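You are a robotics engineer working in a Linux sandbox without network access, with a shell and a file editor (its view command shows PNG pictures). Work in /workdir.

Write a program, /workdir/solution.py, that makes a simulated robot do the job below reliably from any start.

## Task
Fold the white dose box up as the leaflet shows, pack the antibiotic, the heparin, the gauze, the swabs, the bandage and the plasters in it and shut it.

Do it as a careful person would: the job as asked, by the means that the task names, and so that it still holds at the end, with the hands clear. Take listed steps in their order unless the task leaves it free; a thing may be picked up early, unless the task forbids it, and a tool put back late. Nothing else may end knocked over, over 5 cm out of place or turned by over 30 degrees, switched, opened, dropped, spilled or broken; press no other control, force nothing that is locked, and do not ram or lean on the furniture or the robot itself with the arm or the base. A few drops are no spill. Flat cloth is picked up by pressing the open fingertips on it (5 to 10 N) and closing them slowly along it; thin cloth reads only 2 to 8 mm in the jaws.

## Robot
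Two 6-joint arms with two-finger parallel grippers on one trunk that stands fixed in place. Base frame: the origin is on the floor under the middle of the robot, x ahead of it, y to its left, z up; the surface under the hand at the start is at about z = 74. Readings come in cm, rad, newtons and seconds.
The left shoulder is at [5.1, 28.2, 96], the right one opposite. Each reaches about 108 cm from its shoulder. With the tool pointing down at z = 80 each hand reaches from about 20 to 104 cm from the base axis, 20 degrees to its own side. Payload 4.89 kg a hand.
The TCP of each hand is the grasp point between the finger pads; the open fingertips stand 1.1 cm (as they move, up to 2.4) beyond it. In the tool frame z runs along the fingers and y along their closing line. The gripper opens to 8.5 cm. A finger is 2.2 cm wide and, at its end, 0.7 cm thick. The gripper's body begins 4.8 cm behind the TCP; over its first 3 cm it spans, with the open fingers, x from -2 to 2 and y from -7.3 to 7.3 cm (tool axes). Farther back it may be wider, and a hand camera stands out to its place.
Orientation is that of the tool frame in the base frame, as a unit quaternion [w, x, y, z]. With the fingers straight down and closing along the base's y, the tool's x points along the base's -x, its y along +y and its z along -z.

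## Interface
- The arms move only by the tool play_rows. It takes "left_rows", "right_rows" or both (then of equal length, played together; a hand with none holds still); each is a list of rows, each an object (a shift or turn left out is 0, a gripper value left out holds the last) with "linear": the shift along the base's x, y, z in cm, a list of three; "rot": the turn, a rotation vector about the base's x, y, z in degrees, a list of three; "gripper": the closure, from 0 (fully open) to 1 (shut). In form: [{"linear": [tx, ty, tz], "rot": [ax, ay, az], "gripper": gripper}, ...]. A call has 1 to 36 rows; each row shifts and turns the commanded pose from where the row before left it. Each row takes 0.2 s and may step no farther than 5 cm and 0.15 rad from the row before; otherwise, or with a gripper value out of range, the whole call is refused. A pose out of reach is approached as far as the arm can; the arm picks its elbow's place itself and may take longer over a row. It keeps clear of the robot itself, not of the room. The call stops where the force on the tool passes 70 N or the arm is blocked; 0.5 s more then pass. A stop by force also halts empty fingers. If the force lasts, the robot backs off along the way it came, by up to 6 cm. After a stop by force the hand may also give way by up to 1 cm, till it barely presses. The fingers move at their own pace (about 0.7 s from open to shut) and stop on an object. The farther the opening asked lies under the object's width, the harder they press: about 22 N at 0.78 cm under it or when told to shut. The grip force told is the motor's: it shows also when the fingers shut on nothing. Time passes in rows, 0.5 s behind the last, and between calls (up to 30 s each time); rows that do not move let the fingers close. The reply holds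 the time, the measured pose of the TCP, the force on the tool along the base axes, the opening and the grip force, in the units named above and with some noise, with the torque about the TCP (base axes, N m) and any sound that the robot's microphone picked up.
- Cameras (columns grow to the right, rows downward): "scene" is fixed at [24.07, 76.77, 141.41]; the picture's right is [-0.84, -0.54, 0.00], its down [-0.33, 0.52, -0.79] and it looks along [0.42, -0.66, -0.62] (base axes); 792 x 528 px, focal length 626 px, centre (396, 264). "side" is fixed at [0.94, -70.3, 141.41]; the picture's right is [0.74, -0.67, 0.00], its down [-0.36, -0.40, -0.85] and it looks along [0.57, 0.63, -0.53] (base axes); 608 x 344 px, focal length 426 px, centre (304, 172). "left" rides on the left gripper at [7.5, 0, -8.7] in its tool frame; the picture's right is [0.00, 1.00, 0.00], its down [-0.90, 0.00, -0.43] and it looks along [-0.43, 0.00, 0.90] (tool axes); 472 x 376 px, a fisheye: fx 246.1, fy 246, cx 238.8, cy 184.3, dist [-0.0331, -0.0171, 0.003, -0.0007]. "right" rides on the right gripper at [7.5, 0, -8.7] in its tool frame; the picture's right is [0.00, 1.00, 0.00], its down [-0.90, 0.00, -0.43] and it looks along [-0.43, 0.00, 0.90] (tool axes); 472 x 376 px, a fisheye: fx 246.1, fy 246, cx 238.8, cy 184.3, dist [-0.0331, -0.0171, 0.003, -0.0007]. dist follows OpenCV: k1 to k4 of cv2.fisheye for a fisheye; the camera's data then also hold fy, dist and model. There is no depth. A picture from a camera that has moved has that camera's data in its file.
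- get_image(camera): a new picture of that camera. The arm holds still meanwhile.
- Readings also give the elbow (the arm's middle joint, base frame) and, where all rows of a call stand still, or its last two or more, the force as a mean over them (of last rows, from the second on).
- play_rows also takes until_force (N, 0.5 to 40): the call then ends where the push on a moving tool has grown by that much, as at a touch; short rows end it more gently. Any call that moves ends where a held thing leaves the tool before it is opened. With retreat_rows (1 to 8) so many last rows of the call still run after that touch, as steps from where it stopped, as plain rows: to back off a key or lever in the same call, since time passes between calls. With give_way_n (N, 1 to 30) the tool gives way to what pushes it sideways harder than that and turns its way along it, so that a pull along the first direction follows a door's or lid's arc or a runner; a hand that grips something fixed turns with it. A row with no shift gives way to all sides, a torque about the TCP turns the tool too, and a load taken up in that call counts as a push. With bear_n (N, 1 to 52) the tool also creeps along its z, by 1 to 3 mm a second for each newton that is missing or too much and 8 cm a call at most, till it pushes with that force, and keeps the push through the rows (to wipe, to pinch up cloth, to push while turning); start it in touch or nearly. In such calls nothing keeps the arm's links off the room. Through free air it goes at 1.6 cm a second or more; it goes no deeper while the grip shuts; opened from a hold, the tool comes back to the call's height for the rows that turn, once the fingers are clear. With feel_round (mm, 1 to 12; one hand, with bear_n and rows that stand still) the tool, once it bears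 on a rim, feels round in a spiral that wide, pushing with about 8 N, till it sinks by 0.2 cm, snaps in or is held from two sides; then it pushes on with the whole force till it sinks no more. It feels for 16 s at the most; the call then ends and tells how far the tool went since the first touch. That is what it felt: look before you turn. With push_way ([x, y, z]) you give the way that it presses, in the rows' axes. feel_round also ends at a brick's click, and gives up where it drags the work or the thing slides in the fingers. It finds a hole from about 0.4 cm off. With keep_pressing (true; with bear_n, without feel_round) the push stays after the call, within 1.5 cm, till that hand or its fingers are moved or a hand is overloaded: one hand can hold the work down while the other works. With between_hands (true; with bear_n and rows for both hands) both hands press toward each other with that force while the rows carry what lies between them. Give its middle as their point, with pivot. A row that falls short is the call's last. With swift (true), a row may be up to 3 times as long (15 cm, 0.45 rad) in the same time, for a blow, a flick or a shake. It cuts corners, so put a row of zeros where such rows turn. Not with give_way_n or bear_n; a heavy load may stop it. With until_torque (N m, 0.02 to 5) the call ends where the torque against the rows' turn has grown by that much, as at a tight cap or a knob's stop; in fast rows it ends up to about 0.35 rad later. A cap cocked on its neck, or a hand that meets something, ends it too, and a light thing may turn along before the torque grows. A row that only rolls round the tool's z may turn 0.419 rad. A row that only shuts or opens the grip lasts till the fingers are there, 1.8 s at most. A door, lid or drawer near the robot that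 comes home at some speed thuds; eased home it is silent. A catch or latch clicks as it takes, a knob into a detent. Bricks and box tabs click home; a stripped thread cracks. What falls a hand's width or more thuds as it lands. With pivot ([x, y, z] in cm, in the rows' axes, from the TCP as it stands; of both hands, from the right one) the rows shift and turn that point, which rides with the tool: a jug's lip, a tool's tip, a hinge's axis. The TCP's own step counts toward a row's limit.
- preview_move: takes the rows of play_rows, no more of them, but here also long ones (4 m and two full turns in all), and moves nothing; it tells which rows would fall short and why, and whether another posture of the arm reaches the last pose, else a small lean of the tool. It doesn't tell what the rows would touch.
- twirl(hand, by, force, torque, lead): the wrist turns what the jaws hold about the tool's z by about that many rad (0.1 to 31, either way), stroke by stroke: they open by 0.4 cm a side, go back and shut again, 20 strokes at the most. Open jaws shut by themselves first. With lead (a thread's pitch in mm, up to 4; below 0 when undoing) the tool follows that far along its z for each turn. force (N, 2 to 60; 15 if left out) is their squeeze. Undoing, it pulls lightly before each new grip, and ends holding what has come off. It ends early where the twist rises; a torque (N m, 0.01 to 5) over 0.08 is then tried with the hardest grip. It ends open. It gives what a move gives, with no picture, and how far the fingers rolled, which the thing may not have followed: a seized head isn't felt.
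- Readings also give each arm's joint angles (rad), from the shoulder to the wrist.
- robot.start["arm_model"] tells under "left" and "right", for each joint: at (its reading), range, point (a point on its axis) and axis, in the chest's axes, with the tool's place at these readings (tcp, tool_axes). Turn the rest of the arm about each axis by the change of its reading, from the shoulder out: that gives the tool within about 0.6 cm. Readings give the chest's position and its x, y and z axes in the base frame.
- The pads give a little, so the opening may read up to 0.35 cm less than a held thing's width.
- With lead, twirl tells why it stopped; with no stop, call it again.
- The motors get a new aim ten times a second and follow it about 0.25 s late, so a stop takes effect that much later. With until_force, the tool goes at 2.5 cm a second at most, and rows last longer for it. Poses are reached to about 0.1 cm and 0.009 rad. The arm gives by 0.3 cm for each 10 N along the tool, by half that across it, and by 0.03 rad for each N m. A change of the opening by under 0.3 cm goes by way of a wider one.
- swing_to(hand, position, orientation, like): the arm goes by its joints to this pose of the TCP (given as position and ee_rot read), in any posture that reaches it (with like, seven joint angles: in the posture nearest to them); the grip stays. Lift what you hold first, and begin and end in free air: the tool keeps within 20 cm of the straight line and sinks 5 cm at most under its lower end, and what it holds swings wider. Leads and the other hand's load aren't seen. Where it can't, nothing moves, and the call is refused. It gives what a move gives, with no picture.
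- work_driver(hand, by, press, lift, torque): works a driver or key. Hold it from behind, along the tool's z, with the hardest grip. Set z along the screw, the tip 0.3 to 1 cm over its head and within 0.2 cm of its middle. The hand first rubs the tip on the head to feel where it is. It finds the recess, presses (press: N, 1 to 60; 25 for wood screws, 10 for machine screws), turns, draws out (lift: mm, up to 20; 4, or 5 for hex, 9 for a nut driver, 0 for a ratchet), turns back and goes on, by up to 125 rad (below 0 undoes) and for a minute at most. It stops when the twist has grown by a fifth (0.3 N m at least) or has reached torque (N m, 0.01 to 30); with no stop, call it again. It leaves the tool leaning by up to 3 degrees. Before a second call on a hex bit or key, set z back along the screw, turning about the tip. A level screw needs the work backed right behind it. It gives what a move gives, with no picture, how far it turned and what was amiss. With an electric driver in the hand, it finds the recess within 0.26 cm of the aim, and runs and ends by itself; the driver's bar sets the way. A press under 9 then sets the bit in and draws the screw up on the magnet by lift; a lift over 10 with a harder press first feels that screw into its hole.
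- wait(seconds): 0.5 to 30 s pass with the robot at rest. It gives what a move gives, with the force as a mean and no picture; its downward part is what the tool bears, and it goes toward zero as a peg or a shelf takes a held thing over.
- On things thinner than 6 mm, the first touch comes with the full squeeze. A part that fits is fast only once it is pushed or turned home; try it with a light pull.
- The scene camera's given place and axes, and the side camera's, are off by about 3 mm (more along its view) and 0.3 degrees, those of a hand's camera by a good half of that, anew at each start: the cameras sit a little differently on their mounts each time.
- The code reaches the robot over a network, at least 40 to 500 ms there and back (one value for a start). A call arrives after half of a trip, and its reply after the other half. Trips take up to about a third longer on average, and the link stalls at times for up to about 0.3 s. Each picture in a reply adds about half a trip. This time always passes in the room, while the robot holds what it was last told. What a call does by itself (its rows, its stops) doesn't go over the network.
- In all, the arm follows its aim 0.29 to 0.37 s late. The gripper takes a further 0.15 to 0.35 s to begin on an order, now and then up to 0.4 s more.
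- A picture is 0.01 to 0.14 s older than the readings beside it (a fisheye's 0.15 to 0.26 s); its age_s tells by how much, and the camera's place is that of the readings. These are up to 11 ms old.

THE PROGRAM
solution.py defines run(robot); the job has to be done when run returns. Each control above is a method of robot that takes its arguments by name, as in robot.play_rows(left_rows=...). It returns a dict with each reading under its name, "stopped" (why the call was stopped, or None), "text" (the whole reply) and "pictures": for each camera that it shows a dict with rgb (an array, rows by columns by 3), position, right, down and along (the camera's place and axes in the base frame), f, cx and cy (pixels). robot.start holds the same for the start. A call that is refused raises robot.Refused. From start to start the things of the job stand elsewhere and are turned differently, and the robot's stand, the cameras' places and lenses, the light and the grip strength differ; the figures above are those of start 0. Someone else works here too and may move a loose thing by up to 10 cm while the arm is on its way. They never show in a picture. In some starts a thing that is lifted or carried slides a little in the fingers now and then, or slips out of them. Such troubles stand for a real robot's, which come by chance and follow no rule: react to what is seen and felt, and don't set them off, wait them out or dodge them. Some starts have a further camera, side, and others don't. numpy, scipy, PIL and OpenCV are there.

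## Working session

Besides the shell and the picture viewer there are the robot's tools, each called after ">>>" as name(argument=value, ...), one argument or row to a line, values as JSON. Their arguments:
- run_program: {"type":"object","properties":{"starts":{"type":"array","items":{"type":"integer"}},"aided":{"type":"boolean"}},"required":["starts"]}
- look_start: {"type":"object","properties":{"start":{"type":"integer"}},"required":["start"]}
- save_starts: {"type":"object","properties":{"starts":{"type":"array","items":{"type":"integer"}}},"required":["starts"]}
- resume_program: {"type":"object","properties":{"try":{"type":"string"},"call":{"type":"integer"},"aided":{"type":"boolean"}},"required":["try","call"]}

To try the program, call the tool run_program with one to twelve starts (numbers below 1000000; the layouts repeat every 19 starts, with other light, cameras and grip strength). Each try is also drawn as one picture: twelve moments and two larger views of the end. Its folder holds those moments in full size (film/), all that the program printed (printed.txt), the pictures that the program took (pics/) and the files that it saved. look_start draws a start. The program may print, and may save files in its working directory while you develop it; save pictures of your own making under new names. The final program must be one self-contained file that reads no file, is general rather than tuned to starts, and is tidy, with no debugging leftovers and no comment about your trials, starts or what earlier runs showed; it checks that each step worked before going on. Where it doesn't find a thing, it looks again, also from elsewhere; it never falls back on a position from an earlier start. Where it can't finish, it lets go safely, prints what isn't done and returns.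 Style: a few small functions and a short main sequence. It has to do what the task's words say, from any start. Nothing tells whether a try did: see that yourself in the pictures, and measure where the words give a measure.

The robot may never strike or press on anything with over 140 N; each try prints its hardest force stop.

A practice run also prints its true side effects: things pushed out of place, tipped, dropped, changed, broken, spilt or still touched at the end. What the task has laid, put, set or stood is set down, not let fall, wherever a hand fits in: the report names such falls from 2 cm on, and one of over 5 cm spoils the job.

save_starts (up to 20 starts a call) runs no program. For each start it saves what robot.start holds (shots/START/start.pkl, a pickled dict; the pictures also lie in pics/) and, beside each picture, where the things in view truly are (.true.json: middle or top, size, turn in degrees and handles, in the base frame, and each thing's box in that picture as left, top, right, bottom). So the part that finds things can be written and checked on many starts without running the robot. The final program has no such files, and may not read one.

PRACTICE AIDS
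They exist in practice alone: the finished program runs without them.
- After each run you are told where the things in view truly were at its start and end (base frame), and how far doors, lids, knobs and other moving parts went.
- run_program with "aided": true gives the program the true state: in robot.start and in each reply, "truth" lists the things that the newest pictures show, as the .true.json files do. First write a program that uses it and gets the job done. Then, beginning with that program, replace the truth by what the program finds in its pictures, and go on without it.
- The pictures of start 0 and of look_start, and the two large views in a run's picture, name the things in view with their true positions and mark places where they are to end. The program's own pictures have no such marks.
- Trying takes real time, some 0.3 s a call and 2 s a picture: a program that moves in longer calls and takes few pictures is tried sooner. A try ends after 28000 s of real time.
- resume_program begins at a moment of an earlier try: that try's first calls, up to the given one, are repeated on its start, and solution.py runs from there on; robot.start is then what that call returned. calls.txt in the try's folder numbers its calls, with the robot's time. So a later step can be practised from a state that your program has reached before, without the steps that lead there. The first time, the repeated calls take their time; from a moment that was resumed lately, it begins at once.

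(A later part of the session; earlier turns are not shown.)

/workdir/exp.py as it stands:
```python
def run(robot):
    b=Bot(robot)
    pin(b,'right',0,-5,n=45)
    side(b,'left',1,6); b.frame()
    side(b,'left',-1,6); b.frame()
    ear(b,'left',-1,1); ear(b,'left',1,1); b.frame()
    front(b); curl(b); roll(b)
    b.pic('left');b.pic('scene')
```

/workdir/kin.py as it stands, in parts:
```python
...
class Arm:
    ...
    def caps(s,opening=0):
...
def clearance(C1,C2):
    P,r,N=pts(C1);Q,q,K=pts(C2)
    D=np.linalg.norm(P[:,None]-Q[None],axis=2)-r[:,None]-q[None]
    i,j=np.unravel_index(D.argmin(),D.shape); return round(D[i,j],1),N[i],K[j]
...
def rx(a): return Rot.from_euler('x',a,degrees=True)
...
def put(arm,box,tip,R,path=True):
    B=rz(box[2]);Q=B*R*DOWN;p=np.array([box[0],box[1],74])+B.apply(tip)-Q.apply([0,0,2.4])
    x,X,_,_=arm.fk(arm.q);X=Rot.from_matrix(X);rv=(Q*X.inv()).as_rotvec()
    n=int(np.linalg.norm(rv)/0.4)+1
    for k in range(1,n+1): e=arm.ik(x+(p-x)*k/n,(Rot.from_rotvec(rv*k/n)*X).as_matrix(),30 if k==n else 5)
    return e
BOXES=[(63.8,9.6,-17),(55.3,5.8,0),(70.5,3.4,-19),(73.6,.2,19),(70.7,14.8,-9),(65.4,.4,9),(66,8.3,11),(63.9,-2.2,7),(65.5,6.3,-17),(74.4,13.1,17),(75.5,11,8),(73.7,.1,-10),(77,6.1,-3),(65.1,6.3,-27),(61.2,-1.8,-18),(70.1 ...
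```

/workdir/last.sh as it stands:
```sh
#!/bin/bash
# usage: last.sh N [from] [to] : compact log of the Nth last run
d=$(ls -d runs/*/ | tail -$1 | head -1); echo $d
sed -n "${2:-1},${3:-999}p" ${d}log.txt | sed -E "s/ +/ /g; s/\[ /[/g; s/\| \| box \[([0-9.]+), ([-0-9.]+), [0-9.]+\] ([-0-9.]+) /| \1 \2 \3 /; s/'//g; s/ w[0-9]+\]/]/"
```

```bash
cd /workdir; ./last.sh 1 | cut -c1-240 | sed -E 's/o0.0. \|//; s/64.1 9.5 162.0 0//' | grep -v -E "\] (z|above|beside|edge|to pin|press|lift|pry|over|sweep) "
```

```text
runs/021_start0/
[31.2] wait l:[9.07 5.68 2.79] F[4.4 3.9 7.1] o0.02 r:[0.22 -4.95 0.39] F[-7. -4. 42.8] o0.0 | 63.8 9.6 163.0 0 {lfe: -16.7, ls: 142.2, lbe: -16.7}
[33.3] released l:[14.22 6.12 9.14] F[-0.7 0.4 0.3]  63.8 9.6 163.0 0 {lfe: -4.2, ls: 83.4, lbe: -4.2}
[60.0] wait l:[-8.83 5.44 2.32] F[0.2 0.5 0. ] o0.02 r:[0.42 -4.93 0.39] F[-3. -1.8 42.6] o0.0 | 64.1 9.6 162.0 0 {lbe: -4.2, ls: 83.3}
[62.0] released l:[-14.13 5.98 9.18] F[0. -0.1 0.1]  64.1 9.6 162.0 0 {lbe: -4.2, ls: 83.3}
[71.5] pinch l:[-10.37 5.41 3.04] F[-0.9 -0.7 0.2] o1.91 | 64.1 9.6 162.0 0 {lbe: -4.2, ls: 83.3}
[73.1] off l:[-10.35 5.35 11.02] F[-0.9 0.2 0.1] o1.91 | 64.1 9.6 163.0 0 {lbe: -4.2, ls: 83.3}
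[81.5] pinch l:[10.36 5.48 3.13] F[-0.2 0.9 0.3] o1.98 | 64.1 9.6 163.0 0 {lfe: 160.9, ls: 88.8, lbe: -4.2}
[83.3] off l:[10.19 5.48 11.13] F[-0.4 0.3 -0.1] o1.95 | 64.1 9.6 163.0 0 {lfe: 88.4, ls: 83.6, lbe: -4.2}
[104.9] let go l:[-0.01 22.41 2.03] F[0.8 -0.3 -0.1] o0.0 |  {wt: 12.3, fw: 7.9, lbe: -4.2, ls: 83.6}
[109.7] curl l:[0.01 11.46 7.36] F[0.8 2.2 2. ] o0.0 |  {iw: 11.1, wt: 96.6, fw: 26.4, lfe: 88.3, lbe: -4.2, ls: 83.6}
[111.7] up (38, 58, 1.5, 10) l:[0.02 14.9 5.32] F[0. 2.2 2. ] o0.0 |  {iw: 6.1, wt: 87.6, fw: 12.7, lfe: 88.3, lbe: -4.2, ls: 83.6}
[113.4] up (65, 70, 1.4, 10) l:[-0.13 12.08 6.25] F[-0.3 2.9 0.5] o0.0 |  {iw: 7.7, wt: 100.0, fw: 28.7, lfe: 88.3, lbe: -4.2, ls: 83.6}
[115.0] up (88, 70, 1.4, 10) l:[-0.06 9.62 6.34] F[-0.2 -0.4 -0.1] o0.0 |  {fw: 10.6, wt: 53.9, lfe: 88.3, lbe: -4.2, ls: 83.6}
[116.2] up (88, 90, 1.4, 10) l:[-0.04 9.45 5.97] F[-0.3 0.1 0.5] o0.0 |  {fw: 10.6, wt: 53.9, lfe: 88.3, lbe: -4.2, ls: 83.6}
[117.7] down (89, 91, 2.8, 10) l:[-0.03 7.98 5.91] F[1.1 -0.8 -0.4] o0.0 |  {fw: 10.6, wt: 53.9, lfe: 88.3, lbe: -4.2, ls: 83.6}
[119.2] down (89, 93, 4.2, 10) l:[-0.07 6.47 5.67] F[-0.4 0.1 0.2] o0.0 |  {fw: 10.6, lfe: 88.3, wt: 53.9, lbe: -4.2, ls: 83.6}
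[120.5] down (89, 98, 4.9, 10) l:[-0.1 5.21 5.12] F[-0.2 -0.4 0.4] o0.0 |  {fw: 10.6, lfe: 88.3, wt: 53.9, lbe: -4.2, ls: 83.6}
[121.7] down (89, 108, 3.6, 10) l:[-0.02 5.35 4.55] F[-0.1 -1. -0.2] o0.0 |  {fw: 10.6, lfe: 88.3, wt: 53.9, lbe: -4.2, ls: 83.6}
[122.7] down (89, 117, 3.4, 10) l:[-0.03 5.53 4.22] F[-0.4 -0.2 0.1] o0.0 |  {fw: 10.6, lfe: 88.3, wt: 53.9, lbe: -4.2, ls: 83.6}
[123.7] down (89, 127, 3.4, 10) l:[0. 5.82 3.8 ] F[0.1 1.3 -0.8] o0.0 |  {fw: 10.6, lfe: 88.3, wt: 53.9, lbe: -4.2, ls: 83.6}
[124.8] down (90, 138, 3.4, 12) l:[-0.02 6.09 3.37] F[-0.3 0.9 0.3] o0.0 |  {fw: 10.6, lfe: 88.3, wt: 53.9, lbe: -4.2, ls: 83.6}
[125.8] down (90, 150, 3.5, 14) l:[0.02 6.54 2.93] F[-0.6 0.3 -0.9] o0.0 |  {fw: 10.6, lfe: 88.3, wt: 53.9, lbe: -4.2, ls: 83.6}
[126.9] down (90, 160, 3.8, 15) l:[0. 6.8 2.34] F[-0.1 -0.1 0.7] o0.0 |  {fw: 10.6, lfe: 88.3, wt: 53.9, lbe: -4.2, ls: 83.6}
[128.0] down (90, 170, 4.0, 15) l:[0.04 7.3 2.02] F[1.3 0.4 0.4] o0.0 |  {fw: 10.6, wt: 53.9, lfe: 88.3, lbe: -4.2, ls: 83.6}
[129.1] down (90, 180, 4.1, 15) l:[0.03 7.83 1.92] F[0.3 -0.1 0.2] o0.0 |  {fw: 10.6, wt: 53.9, lfe: 88.3, lbe: -4.2, ls: 83.6}
[130.3] push l:[0.07 8.14 1.84] F[-0.2 0.3 0.7] o0.0 |  {fw: 10.6, wt: 53.9, lfe: 88.3, lbe: -4.2, ls: 83.6}
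[131.6] push l:[-0.02 8.42 1.88] F[-0.4 -0.4 0.1] o0.0 |  {fw: 10.6, wt: 53.9, lfe: 88.3, lbe: -4.2, ls: 83.6}
[132.8] push l:[0.02 8.8 1.92] F[-0.1 0.5 0.2] o0.0 |  {fw: 10.6, wt: 53.9, lfe: 88.3, lbe: -4.2, ls: 83.6}
[133.8] back l:[-0.02 6.2 1.87] F[0.1 0.3 -0.1] o0.0 |  {fw: 10.6, lfe: 88.3, wt: 53.9, ls: 83.6, lbe: -4.2}
[135.2] up l:[-0.07 6.18 11.89] F[-0.1 0.5 -0.3] o0.0 |  {lbe: -4.2, ls: 83.6, lfe: 88.3, fw: 10.6}
```

```bash
cd /workdir; cat runs/021_start0/printed.txt; ./last.sh 1 | cut -c1-200 | sed -E 's/o0.0. \|//' | sed -n '3,22p'; grep -n -E "104.9|109.7|^(9|10|11|12) " runs/021_start0/calls.txt
```

```text
[5.5] press l:[-7.49 13.9 30.49] F[-0.5 0.6 0. ] o8.5 r:[0.2 -5. 0.4] F[-8.6 -4.6 44.4] o0.0 | 63.9 9.6 163.0 0 {}
[9.1] above l:[18.25 6.05 10.14] F[-0.2 0.4 0.1]  63.9 9.6 163.0 0 {}
[10.7] beside l:[18.32 6.1 0.15] F[-0. 0.8 0.2]  63.9 9.6 163.0 0 {}
[12.1] z l:[18.32 6.1 0.1 ] F[0.6 -1.9 1.9]  63.9 9.6 163.0 0 {}
[14.4] edge l:[17.56 6.16 0.13] F[14.9 0.7 0.9]  63.9 9.6 163.0 0 {}
[15.9] lift l:[17.48 6.2 1.09] F[12. 3.1 -0.6]  63.8 9.6 163.0 0 {ls: 10.8}
[19.0] pry l:[15.69 6.12 4.16] F[9.5 2.3 3.1]  63.8 9.6 163.0 0 {ls: 48.8}
[24.6] over l:[9.17 5.68 2.91] F[5.9 3.1 9.4]  63.8 9.6 163.0 0 {lfe: -10.2, ls: 140.3, lbe: -10.1}
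[31.2] wait l:[9.07 5.68 2.79] F[4.4 3.9 7.1] o0.02 r:[0.22 -4.95 0.39] F[-7. -4. 42.8] o0.0 | 63.8 9.6 163.0 0 {lfe: -16.7, ls: 142.2, lbe: -16.7}
[33.3] released l:[14.22 6.12 9.14] F[-0.7 0.4 0.3]  63.8 9.6 163.0 0 {lfe: -4.2, ls: 83.4, lbe: -4.2}
[36.9] above l:[-18.51 5.97 9.93] F[-0.3 -0.2 0.9]  63.9 9.6 163.0 0 {lbe: -4.2, ls: 83.4}
[38.5] beside l:[-18.29 5.98 0.09] F[-1.3 0.3 4.5]  63.9 9.6 163.0 0 {lbe: -4.2, ls: 83.4}
[40.0] z l:[-18.29 5.98 0.09] F[-2.4 -0.5 3.9]  63.9 9.6 163.0 0 {lbe: -4.2, ls: 83.4}
[42.2] edge l:[-17.45 6. 0.11] F[-13.2 2.7 8.4]  63.9 9.6 163.0 0 {lbe: -4.2, ls: 83.4}
[43.6] lift l:[-17.3 6.03 0.82] F[-9.4 2.6 -1.4]  64.0 9.6 163.0 0 {rs: 7.9, lbe: -4.2, ls: 83.4}
[47.6] pry l:[-15.41 5.95 3.95] F[0.2 0.5 0.3]  64.1 9.6 162.0 0 {lbe: -4.2, ls: 83.3}
[53.3] over l:[-8.83 5.44 2.32] F[-0.9 -0.6 -0.4]  64.1 9.6 162.0 0 {lbe: -4.2, ls: 83.3}
[60.0] wait l:[-8.83 5.44 2.32] F[0.2 0.5 0. ] o0.02 r:[0.42 -4.93 0.39] F[-3. -1.8 42.6] o0.0 | 64.1 9.6 162.0 0 {lbe: -4.2, ls: 83.3}
[62.0] released l:[-14.13 5.98 9.18] F[0. -0.1 0.1]  64.1 9.6 162.0 0 {lbe: -4.2, ls: 83.3}
[68.4] sweep l:[-11.28 6.51 2.99] F[0.5 0.6 -0.4] o5.0 | 64.1 9.6 162.0 0 {lbe: -4.2, ls: 83.3}
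9:9 24.6 s play_rows
10:10 31.2 s wait
11:11 33.3 s play_rows
12:12 36.9 s play_rows
37:37 104.9 s play_rows
38:38 109.7 s play_rows
```

```bash
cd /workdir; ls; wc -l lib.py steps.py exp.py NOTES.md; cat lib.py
```

```text
NOTES.md
dev.py
exp.py
kin.py
last.sh
lib.py
mont.py
pics
runs
shots
solution.py
start0
steps.py
v
   78 lib.py
   94 steps.py
    8 exp.py
   29 NOTES.md
  209 total
import numpy as np, cv2, pickle, time
T0=time.time()
LOG=open('log.txt','w')
def log(*a): print(*a,file=LOG,flush=True)
from scipy.spatial.transform import Rotation as Rot, Slerp
def quat_R(q): return Rot.from_quat([q[1],q[2],q[3],q[0]])
DOWN=Rot.from_quat([0,1,0,0])
def rx(a): return Rot.from_euler('x',a,degrees=True)
def ry(a): return Rot.from_euler('y',a,degrees=True)
def rz(a): return Rot.from_euler('z',a,degrees=True)
A=lambda *a: np.array(a,float)
np.set_printoptions(precision=2,suppress=True,linewidth=200)
TIP=2.4
class Bot:
    def __init__(s,robot):
        s.r=robot; s.last=robot.start; s.p={}; s.R={}; s.parts={}
        for h in('left','right'): s.sync(h)
        s.frame()
    def sync(s,h):
        s.p[h]=np.array(s.last[h+'_position'],float); s.R[h]=quat_R(s.last[h+'_ee_rot'])
    def truth(s): return {t['name'].replace('white dose box','').strip():t for t in s.last['truth']}
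    def frame(s):
        T=s.truth()
        if '' not in T: return
        b=T['']; s.o=A(b['centre'][0],b['centre'][1],74); yaw=b['yaw']-180
        s.B=rz(yaw); num=0;den=30.
        for k,m in(('inner wall',(0,15.65)),('wall top',(0,14.95)),('lid flap',(0,-33.25)),('lid',(0,-14.95)),('front wall',(0,9.65)),('back wall',(0,-9.65)),('left side',(11.15,0)),('right side',(-11.15,0))):
            if k in T:
                q=s.B.inv().apply(np.array(T[k]['pivot'])-s.o)
                if m[0]==0: num+=-q[0]*q[1]; den+=q[1]**2
                else: num+=q[0]*q[1]; den+=q[0]**2
        s.B=rz(yaw+np.clip(np.degrees(num/den),-.5,.5))
    def tip(s,h):
        R=quat_R(s.last[h+'_ee_rot'])
        return s.B.inv().apply(np.array(s.last[h+'_position'])+R.apply([0,0,TIP])-s.o)
    def force(s,h): return s.B.inv().apply(s.last[h+'_force'])
    def rows(s,h,pts,step,g):
        rows=[];p,R=s.p[h],s.R[h]
        for q,Q in pts:
            Q=s.B*Q*DOWN; q=s.o+s.B.apply(q)
            t0=p+R.apply([0,0,TIP]); rv=(Q*R.inv()).as_rotvec()
            n=int(max(1,np.ceil(np.linalg.norm(q-t0)/step),np.ceil(np.linalg.norm(rv)/0.14)))
            for k in range(1,n+1):
                Rk=Rot.from_rotvec(rv*k/n)*R; pk=t0+(q-t0)*k/n-Rk.apply([0,0,TIP])
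                rows.append((pk,Rk))
            p,R=rows[-1]
        return rows
    def play(s,P,g=None,tag='',**kw):
        n=max(len(v) for v in P.values())
        for a in range(0,n,36):
            args={}
            for h,v in P.items():
                rr=[]
                for k in range(a,min(n,a+36)):
                    p,R=v[min(k,len(v)-1)]
                    row={'linear':[float(x) for x in p-s.p[h]],'rot':[float(x) for x in (R*s.R[h].inv()).as_rotvec(degrees=True)]}
                    if g is not None: row['gripper']=float(g[min(k,len(g)-1)]) if hasattr(g,'__len__') else g
                    rr.append(row); s.p[h],s.R[h]=p,R
                args[h+'_rows']=rr
            s.last=s.r.play_rows(**args,**kw)
            if s.last['stopped'] or 'bear_n' in kw or 'out of reach' in s.last['text']:
                for h in P: s.sync(h)
                break
        s.show(tag,list(P))
        return s.last
    def go(s,h,pts,g=None,step=4,tag='',**kw):
        return s.play({h:s.rows(h,pts,step,g)},g,tag,**kw)
    def show(s,tag,hs=('left','right')):
        L=s.last; T=s.truth()
        extra=[l for l in L['text'].split('\n') if not l.startswith(('t:','left_','right_','chest','left joints','right joints','taken'))]
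        b=T.get('',{})
        log(f"[{L['t']} w{time.time()-T0:.0f}] {tag}",' '.join(f"{h[0]}:{s.tip(h)} F{s.force(h).round(1)} o{L[h+'_opening']}" for h in hs),'|',' '.join(extra).replace('the force on the tool changed by as much as was asked; the commanded pose now lies on the row','F').replace("'s line, as far along as the tool got",'')[:160],'| box',b.get('centre'),b.get('yaw'),b.get('tilt'),{''.join(w[0] for w in k.split())if len(k.split())>1 else k:t['now'] for k,t in T.items() if 'now' in t and abs(t['now'])>0.5})
    def pic(s,c):
        r=s.r.get_image(camera=c); s.last['truth']=r.get('truth'); pickle.dump((c,{k:v for k,v in r.items() if k!='pictures'},{k:v for k,v in s.last.items() if k!='pictures'},r['pictures'][c]),open(f'pic_{s.last["t"]:06.1f}_{c}.pkl','wb')); return r['pictures'][c]
    def wait(s,t,tag='wait'):
        s.last=s.r.wait(seconds=t); s.show(tag)
    def press(s,h,n,rows=4,tag='press',**kw):
        s.last=s.r.play_rows(**{h+'_rows':[{}]*rows},bear_n=n,keep_pressing=True,**kw); s.sync(h); s.show(tag)
```

```bash
cd /workdir; cat steps.py; echo ------; cat exp.py; echo -----; cat last.sh
```

```text
UP=A(0,0,1)
def G(o): return float(np.clip(1-o/8.5,0,1))
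def pin(b,h,u,v,lean=35,n=40):
    R=rx(-lean if h=='left' else lean)
    b.go(h,[(A(u,v,12),R),(A(u,v,0.9),R)],g=1,tag='to pin')
    b.press(h,n,8,push_way=[0,0,-1])
def unpin(b,h,z=14):
    R=b.B.inv()*b.R[h]*DOWN.inv()
    b.go(h,[(b.tip(h)+A(0,0,2.5),R),(b.tip(h)+A(0,0,z),R)],tag='unpin'); b.sync(h)
U,V=A(1,0,0),A(0,1,0)
def cs(a): return np.cos(np.radians(a)),np.sin(np.radians(a))
def touch(p,n,R):
    """tip pose whose leading corner lies on p of a face with normal n"""
    x,y=R.apply(U),R.apply(V)
    return (p+1.1*np.clip(n@x/0.3,-1,1)*x+0.7*np.clip(n@y/0.3,-1,1)*y,R)
def on(hinge,e0,e1,r,a,R):
    c,s=cs(a); n=e0*s-e1*c
    return touch(hinge+r*(e0*c+e1*s)+0.15*n,n,R)
def pry(b,h,edge,out,R,path,N=14,rock=None):
    """friction lift; path: (inward, up) offsets of the edge; rock: side the hand leans to afterwards"""
    def at(q,d,z,rho=6,psi=3):
        if rock is None: return (edge+out*(1.1+d-q[0])+UP*(q[1]+z),R)
        k=np.cross(rock,out)[2]
        Q=rz(psi*k)*Rot.from_rotvec(np.cross(rock,UP)*rho,degrees=True)
        return (edge+out*(d-q[0])+UP*(q[1]+z-0.05)+Q.apply(out*1.1+rock*0.7),Q*R)
    O=(0,0)
    b.go(h,[at(O,0.7,10)],g=1,tag='above')
    for attempt in range(3):
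        b.go(h,[at(O,0.7,2),at(O,0.7,0.5),at(O,0.7,0.0)],g=1,tag='beside')
        z=0
        for k in range(4):
            f=b.force(h)[2]
            if abs(f-3)<1.5: break
            z-=np.clip((3-f)*0.025,-0.2,0.2)
            b.go(h,[at(O,0.7,z)]*3,tag='z')
        d=-N*0.036
        for k in range(4):
            b.go(h,[at(O,d,z)]*3,step=0.3,tag='edge')
            f=b.force(h)@out
            if abs(f-N)<0.15*N or d<-1.5: break
            d-=(N-f)*0.036
        P=[at(q,d,z) for q in path[:3]]
        if rock is not None: P+=[at(path[2],d,z,-28),at(path[2],d+0.05,z,-28,-3)]
        b.go(h,P,tag='lift')
        if b.force(h)@out>4: break
        print('pry missed')
        b.go(h,[at(O,d,2),at(O,0.7,2)])
    b.go(h,[at(q,d,z,-28,-3) for q in path[3:]],tag='pry')
def side(b,h,sg,v,lean=15,most=152,hold=6):
    R=rx(-lean if h=='left' else lean); out=A(sg,0,0); hinge=A(sg*11.15,v,0.15)
    pry(b,h,A(sg*16.5,v,0),out,R,[(5.35*(1-cs(a)[0]),5.35*cs(a)[1]) for a in list(np.arange(4,50,4))+[48,48]])
    P=[(hinge+out*(5.35*np.cos(a)+1.1)+UP*max(0.4,5.35*np.sin(a)-1.4),R) for a in np.radians(np.linspace(18,90,10))]
    P+=[on(hinge,out,UP,4,a,R) for a in np.linspace(100,most,9)]
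    b.go(h,[(hinge+out*6.2+UP*3.8,R),(hinge+out*7.2+UP*2,R),(hinge+out*7.2+UP*0.55,R)]+P,step=1.5,tag='over'); b.wait(hold)
    b.go(h,P[:9:-3]+[(hinge+out*3+UP*4.,R),(hinge+out*3+UP*9,R)],tag='released')
def ear(b,h,su,sv,lean=15,gap=1.9):
    R=rx(-lean if h=='left' else lean)*rz(-90 if h=='left' else 90); o=5.0; H=A(su*11.15,sv*9.35,0)
    at=lambda a:(H+A(su*(-4*cs(a)[1]+o/2+0.35),sv*4*cs(a)[0],np.interp(a,(-45,100),(2.0,3.0))),R)
    end=H+A(su*(0.15-gap/2),-sv*3.8,3)
    p=at(135)[0]; n=6
    b.go(h,[(at(-45)[0]+UP*8,R),at(-45)]+[at(a) for a in np.linspace(-45,135,14)],g=G(o),tag='sweep')
    b.go(h,[(p+(end-p)*k/n,R) for k in range(1,n+1)]+[(end,R)]*5,g=[G(o+(gap-o)*k/n) for k in range(1,n+1)],tag='pinch')
    b.go(h,[(end+UP*4,R),(end+UP*8,R)],step=2,tag='off')
def chain(fw,top,L):
    """(v,z) of a point L along the inner wall"""
    return A(0,9.65,0.15)+sum(l*A(0,*cs(a)) for l,a in((5.3,fw),(0.7,fw+min(90,max(0.7*top,top-12))),(L-0.7,fw+top)))
def blend(keys,n):
    keys=np.array(keys,float); t=np.linspace(0,len(keys)-1,n)
    return np.stack([np.interp(t,np.arange(len(keys)),k) for k in keys.T],1)
def front(b,u=0):
    R=rz(-90)
    pry(b,'left',A(u,20.85,0),V,R,[(11.2-(11.2-0.3*a/55)*cs(a)[0],11.2*cs(a)[1]) for a in [2,4,6]+list(np.linspace(11,52,9))+[52,52]],12,-U)
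    b.go('left',[(A(u,19,8.6),R),(A(u,22,5),R),(A(u,22.5,1.9),R)],step=1.5,tag='let go')
def at(f,t,L,lam,u=0):
    R=rx(lam)*rz(-90);n=A(0,cs(f+t)[1],-cs(f+t)[0]); p=chain(f,t,L)+U*u-0.05*n
    x=R.apply(-U)
    return (p+1.1*x*np.clip(n@x/0.15,-1,1),R)
def curl(b,u=0):
    def edge(f,t,lam,ov=1.2):
        R=rx(lam)*rz(-90)
        return (chain(f,t,5.9)+U*u+R.apply([-(0.9+0.15*cs(f+t-lam)[1]),0,-ov]),R)
    p,R=edge(10,10,10)
    b.go('left',[(p+V*1.2,R)]+[edge(*k) for k in blend([(10,10,10),(20,27,20),(28,45,30),(32,68,33),(34,90,34)],9)]+[at(36,100,4.7,34)]*5,step=1.5,tag='curl')
def roll(b,u=0):
    h='left'
    for keys in([(36,80,4.2,28),(36,60,3.0,15),(38,58,1.5,10)],[(50,68,1.4,10),(65,70,1.4,10)],[(77,70,1.4,10),(88,70,1.4,10)],[(88,80,1.4,10),(88,90,1.4,10)]):
        b.go(h,[at(*k) for k in keys],step=1,tag='up %s'%(keys[-1],))
    for k in [(89,91,2.8,10),(89,93,4.2,10),(89,98,4.9,10),(89,108,3.6,10),(89,117,3.4,10),(89,127,3.4,10),(90,138,3.4,12),(90,150,3.5,14),(90,160,3.8,15),(90,170,4.0,15),(90,180,4.1,15)]:
        r=b.go(h,[at(*k)],tag='down %s'%(k,),until_force=25)
        if r['stopped'] or np.linalg.norm(b.force(h))>35: return
    p,R=at(90,180,4.1,15)
    for k in range(1,4): b.go(h,[(p+V*0.3*k,R)]*2,tag='push')
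    b.go(h,[(p-V*1.5,R)],tag='back')
    b.go(h,[(p-V*1.5+UP*10,rz(-90))],tag='up')
------
def run(robot):
    b=Bot(robot)
    pin(b,'right',0,-5,n=45)
    side(b,'left',1,6); b.frame()
    side(b,'left',-1,6); b.frame()
    ear(b,'left',-1,1); ear(b,'left',1,1); b.frame()
    front(b); curl(b); roll(b)
    b.pic('left');b.pic('scene')
-----
#!/bin/bash
# usage: last.sh N [from] [to] : compact log of the Nth last run
d=$(ls -d runs/*/ | tail -$1 | head -1); echo $d
sed -n "${2:-1},${3:-999}p" ${d}log.txt | sed -E "s/ +/ /g; s/\[ /[/g; s/\| \| box \[([0-9.]+), ([-0-9.]+), [0-9.]+\] ([-0-9.]+) /| \1 \2 \3 /; s/'//g; s/ w[0-9]+\]/]/"
```

```bash
cd /workdir; cat kin.py; ./last.sh 1 | cut -c1-200 | sed -n 10,24p
```

```text
import numpy as np, pickle
from scipy.spatial.transform import Rotation as Rot
M=pickle.load(open('/workdir/shots/0/start.pkl','rb'))['arm_model']
J=[0,1,3,4,5,6]
def rod(a,t):
    K=np.array([[0,-a[2],a[1]],[a[2],0,-a[0]],[-a[1],a[0],0]]); return np.eye(3)+np.sin(t)*K+(1-np.cos(t))*K@K
class Arm:
    def __init__(s,h):
        m=M[h]; s.h=h; s.q0=np.array(m['at'])[J]; s.P=np.array(m['point'])[J]+[0,0,96]; s.A=np.array(m['axis'])[J]; s.A/=np.linalg.norm(s.A,axis=1)[:,None]
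        s.tcp=np.array(m['tcp'])+[0,0,96]; s.R0=np.diag([-1.,1,-1]); s.lim=np.array(m['range'])[J]; s.q=s.q0.copy()
    def fk(s,q):
        R=np.eye(3);t=np.zeros(3);P=[];A=[]
        for i in range(6):
            p=R@s.P[i]+t;a=R@s.A[i];P.append(p);A.append(a)
            r=rod(a,q[i]-s.q0[i]);R=r@R;t=r@(t-p)+p
        return R@s.tcp+t,R@s.R0,np.array(P),np.array(A)
    def ik(s,p,R,it=30):
        q=s.q.copy()
        for k in range(it):
            x,X,P,A=s.fk(q); E=R@X.T
            w=Rot.from_matrix(E).as_rotvec()
            e=np.r_[p-x,20*w]
            if np.linalg.norm(e)<0.01: break
            Jm=np.vstack([np.cross(A,x-P).T,20*A.T])
            d=np.linalg.solve(Jm.T@Jm+np.eye(6)*0.3,Jm.T@e); d*=min(1,0.3/np.abs(d).max())
            q=np.clip(q+d,s.lim[:,0],s.lim[:,1])
        s.q=q; return np.linalg.norm(e)
    def caps(s,opening=0):
        x,X,P,A=s.fk(s.q); T=lambda *a: x+X@np.array(a,float)
        n=lambda v:v/np.linalg.norm(v)
        w1,w2,w3=P[3],P[4],P[5]; a1=n(w2-w1); a2=n(w3-w2); z=X[:,2]
        o=opening/2; dz=2.4-1.3*(opening/8.5)**2
        C=[('fore',P[2],w1,4.2),('upper',P[1],P[2]+a1*12.6,5.5),('w1',w1-a1*3,w2-a1*1,4.1),('w2',w2-a2*2,w3,4.1),('w3',w3-z*2.5,w3+z*8,4.1),
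           ('body',T(0,0,-14),T(0,0,-10),4.1),('cam',T(7.5,0,-9.7),T(8.2,0,-11),2.3),('mount',T(3,0,-13),T(7.5,0,-11),1.2)]
        for sg in(1,-1):
            for ex in(0.7,-0.7): C+=[('pad',T(ex,sg*(o+0.35),dz-0.35),T(ex,sg*(o+0.35),dz-3.5),0.38)]
            C+=[('foll',T(0,sg*(o+0.6),dz-3.2),T(0,sg*(o+2.0),dz-5.3),1.1),('coup',T(0,sg*(o+2.0),dz-5.3),T(0,sg*(5.2+o*0.2),-6.6-o*0.5),1.1),('link',T(0,sg*(o+0.9),dz-5.2),T(0,sg*1.3,-7.7),1.4)]
        return C
def pts(C):
    P=[];r=[];N=[]
    for nme,a,b,rad in C:
        k=max(2,int(np.linalg.norm(b-a)/max(0.6,rad*0.5))+1)
        P+=list(np.linspace(a,b,k));r+=[rad]*k;N+=[nme]*k
    return np.array(P),np.array(r),N
def clearance(C1,C2):
    P,r,N=pts(C1);Q,q,K=pts(C2)
    D=np.linalg.norm(P[:,None]-Q[None],axis=2)-r[:,None]-q[None]
    i,j=np.unravel_index(D.argmin(),D.shape); return round(D[i,j],1),N[i],K[j]
DOWN=Rot.from_quat([0,1,0,0])
def rx(a): return Rot.from_euler('x',a,degrees=True)
def ry(a): return Rot.from_euler('y',a,degrees=True)
def rz(a): return Rot.from_euler('z',a,degrees=True)
def put(arm,box,tip,R,path=True):
    B=rz(box[2]);Q=B*R*DOWN;p=np.array([box[0],box[1],74])+B.apply(tip)-Q.apply([0,0,2.4])
    x,X,_,_=arm.fk(arm.q);X=Rot.from_matrix(X);rv=(Q*X.inv()).as_rotvec()
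    n=int(np.linalg.norm(rv)/0.4)+1
    for k in range(1,n+1): e=arm.ik(x+(p-x)*k/n,(Rot.from_rotvec(rv*k/n)*X).as_matrix(),30 if k==n else 5)
    return e
BOXES=[(63.8,9.6,-17),(55.3,5.8,0),(70.5,3.4,-19),(73.6,.2,19),(70.7,14.8,-9),(65.4,.4,9),(66,8.3,11),(63.9,-2.2,7),(65.5,6.3,-17),(74.4,13.1,17),(75.5,11,8),(73.7,.1,-10),(77,6.1,-3),(65.1,6.3,-27),(61.2,-1.8,-18),(70.1,15.9,4),(72.7,5.6,4),(61.7,4.3,12),(78,-2.9,11)]
[24.6] over l:[9.17 5.68 2.91] F[5.9 3.1 9.4] o0.02 | 63.8 9.6 163.0 0 {lfe: -10.2, ls: 140.3, lbe: -10.1}
[31.2] wait l:[9.07 5.68 2.79] F[4.4 3.9 7.1] o0.02 r:[0.22 -4.95 0.39] F[-7. -4. 42.8] o0.0 | 63.8 9.6 163.0 0 {lfe: -16.7, ls: 142.2, lbe: -16.7}
[33.3] released l:[14.22 6.12 9.14] F[-0.7 0.4 0.3] o0.02 | 63.8 9.6 163.0 0 {lfe: -4.2, ls: 83.4, lbe: -4.2}
[36.9] above l:[-18.51 5.97 9.93] F[-0.3 -0.2 0.9] o0.02 | 63.9 9.6 163.0 0 {lbe: -4.2, ls: 83.4}
[38.5] beside l:[-18.29 5.98 0.09] F[-1.3 0.3 4.5] o0.02 | 63.9 9.6 163.0 0 {lbe: -4.2, ls: 83.4}
[40.0] z l:[-18.29 5.98 0.09] F[-2.4 -0.5 3.9] o0.02 | 63.9 9.6 163.0 0 {lbe: -4.2, ls: 83.4}
[42.2] edge l:[-17.45 6. 0.11] F[-13.2 2.7 8.4] o0.02 | 63.9 9.6 163.0 0 {lbe: -4.2, ls: 83.4}
[43.6] lift l:[-17.3 6.03 0.82] F[-9.4 2.6 -1.4] o0.02 | 64.0 9.6 163.0 0 {rs: 7.9, lbe: -4.2, ls: 83.4}
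[47.6] pry l:[-15.41 5.95 3.95] F[0.2 0.5 0.3] o0.02 | 64.1 9.6 162.0 0 {lbe: -4.2, ls: 83.3}
[53.3] over l:[-8.83 5.44 2.32] F[-0.9 -0.6 -0.4] o0.02 | 64.1 9.6 162.0 0 {lbe: -4.2, ls: 83.3}
[60.0] wait l:[-8.83 5.44 2.32] F[0.2 0.5 0. ] o0.02 r:[0.42 -4.93 0.39] F[-3. -1.8 42.6] o0.0 | 64.1 9.6 162.0 0 {lbe: -4.2, ls: 83.3}
[62.0] released l:[-14.13 5.98 9.18] F[0. -0.1 0.1] o0.02 | 64.1 9.6 162.0 0 {lbe: -4.2, ls: 83.3}
[68.4] sweep l:[-11.28 6.51 2.99] F[0.5 0.6 -0.4] o5.0 | 64.1 9.6 162.0 0 {lbe: -4.2, ls: 83.3}
[71.5] pinch l:[-10.37 5.41 3.04] F[-0.9 -0.7 0.2] o1.91 | 64.1 9.6 162.0 0 {lbe: -4.2, ls: 83.3}
[73.1] off l:[-10.35 5.35 11.02] F[-0.9 0.2 0.1] o1.91 | 64.1 9.6 163.0 0 {lbe: -4.2, ls: 83.3}
```

```bash
cd /workdir; cat > /tmp/k1.py <<'E'
import sys; sys.path.insert(0,'/workdir')
from kin import *
A=lambda *a:np.array(a,float)
for name,pin,lean,tip,Rs in [('far pin0,-5',A(0,-5,0),35,A(17.6,6,0),[rx(6),rx(-15),rx(-28)]),('far pin-5,-6',A(-5,-6,0),35,A(17.6,6,0),[rx(6),rx(-28)]),('near pin0,-5',A(0,-5,0),35,A(-17.6,6,0),[rx(6),rx(-15),rx(-28)]),('near pin 3,-6',A(3,-6,0),35,A(-17.6,6,0),[rx(6),rx(-28)])]:
    print(name)
    for R in Rs:
        out=[]
        for bx in BOXES:
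            L,Rr=Arm('left'),Arm('right')
            e2=put(Rr,bx,pin,rx(lean)); e1=put(L,bx,tip,R)
            c=clearance(L.caps(),Rr.caps())[0]
            out.append(f"{c:.0f}"+('!' if max(e1,e2)>0.1 else ''))
        print('  ',' '.join(out))
E
python3 /tmp/k1.py
```

```text
far pin0,-5
   11 11 11 11 11 11 11 11 11 11 11 6! 8! 11 11 11 11 11 11!
   15 15 15 15 15 15 15 15 15 15 15 14! 15 15 15 15 15 15 15
   17 17 17 17 17 17 17 17 17 17 17 17 17 17 17 17 17 17 17
far pin-5,-6
   15 15 15 15 15 15 15 15 15 15 15 10! 11! 15 15 15 15 15 14!
   20 20 20 20 20 20 20 20 20 20 21 20 20 20 20 20 20 20 20
near pin0,-5
   12 12 12 12 12 12 12 12 12 12 12 12 12 12 12 12 12 12 12
   15 15 15 15 15 15 15 15 15 15 15 15 15 15 15 15 15 15 15
   17 17 17 17 17 17 17 17 17 17 17 17 17 17 17 17 17 17 17
near pin 3,-6
   15 15 15 15 15 15 15 15 15 15 15 15 15 15 15 15 15 15 15
   19 19 19 19 19 19 19 19 19 19 19 19 19 19 19 19 19 19 19
```

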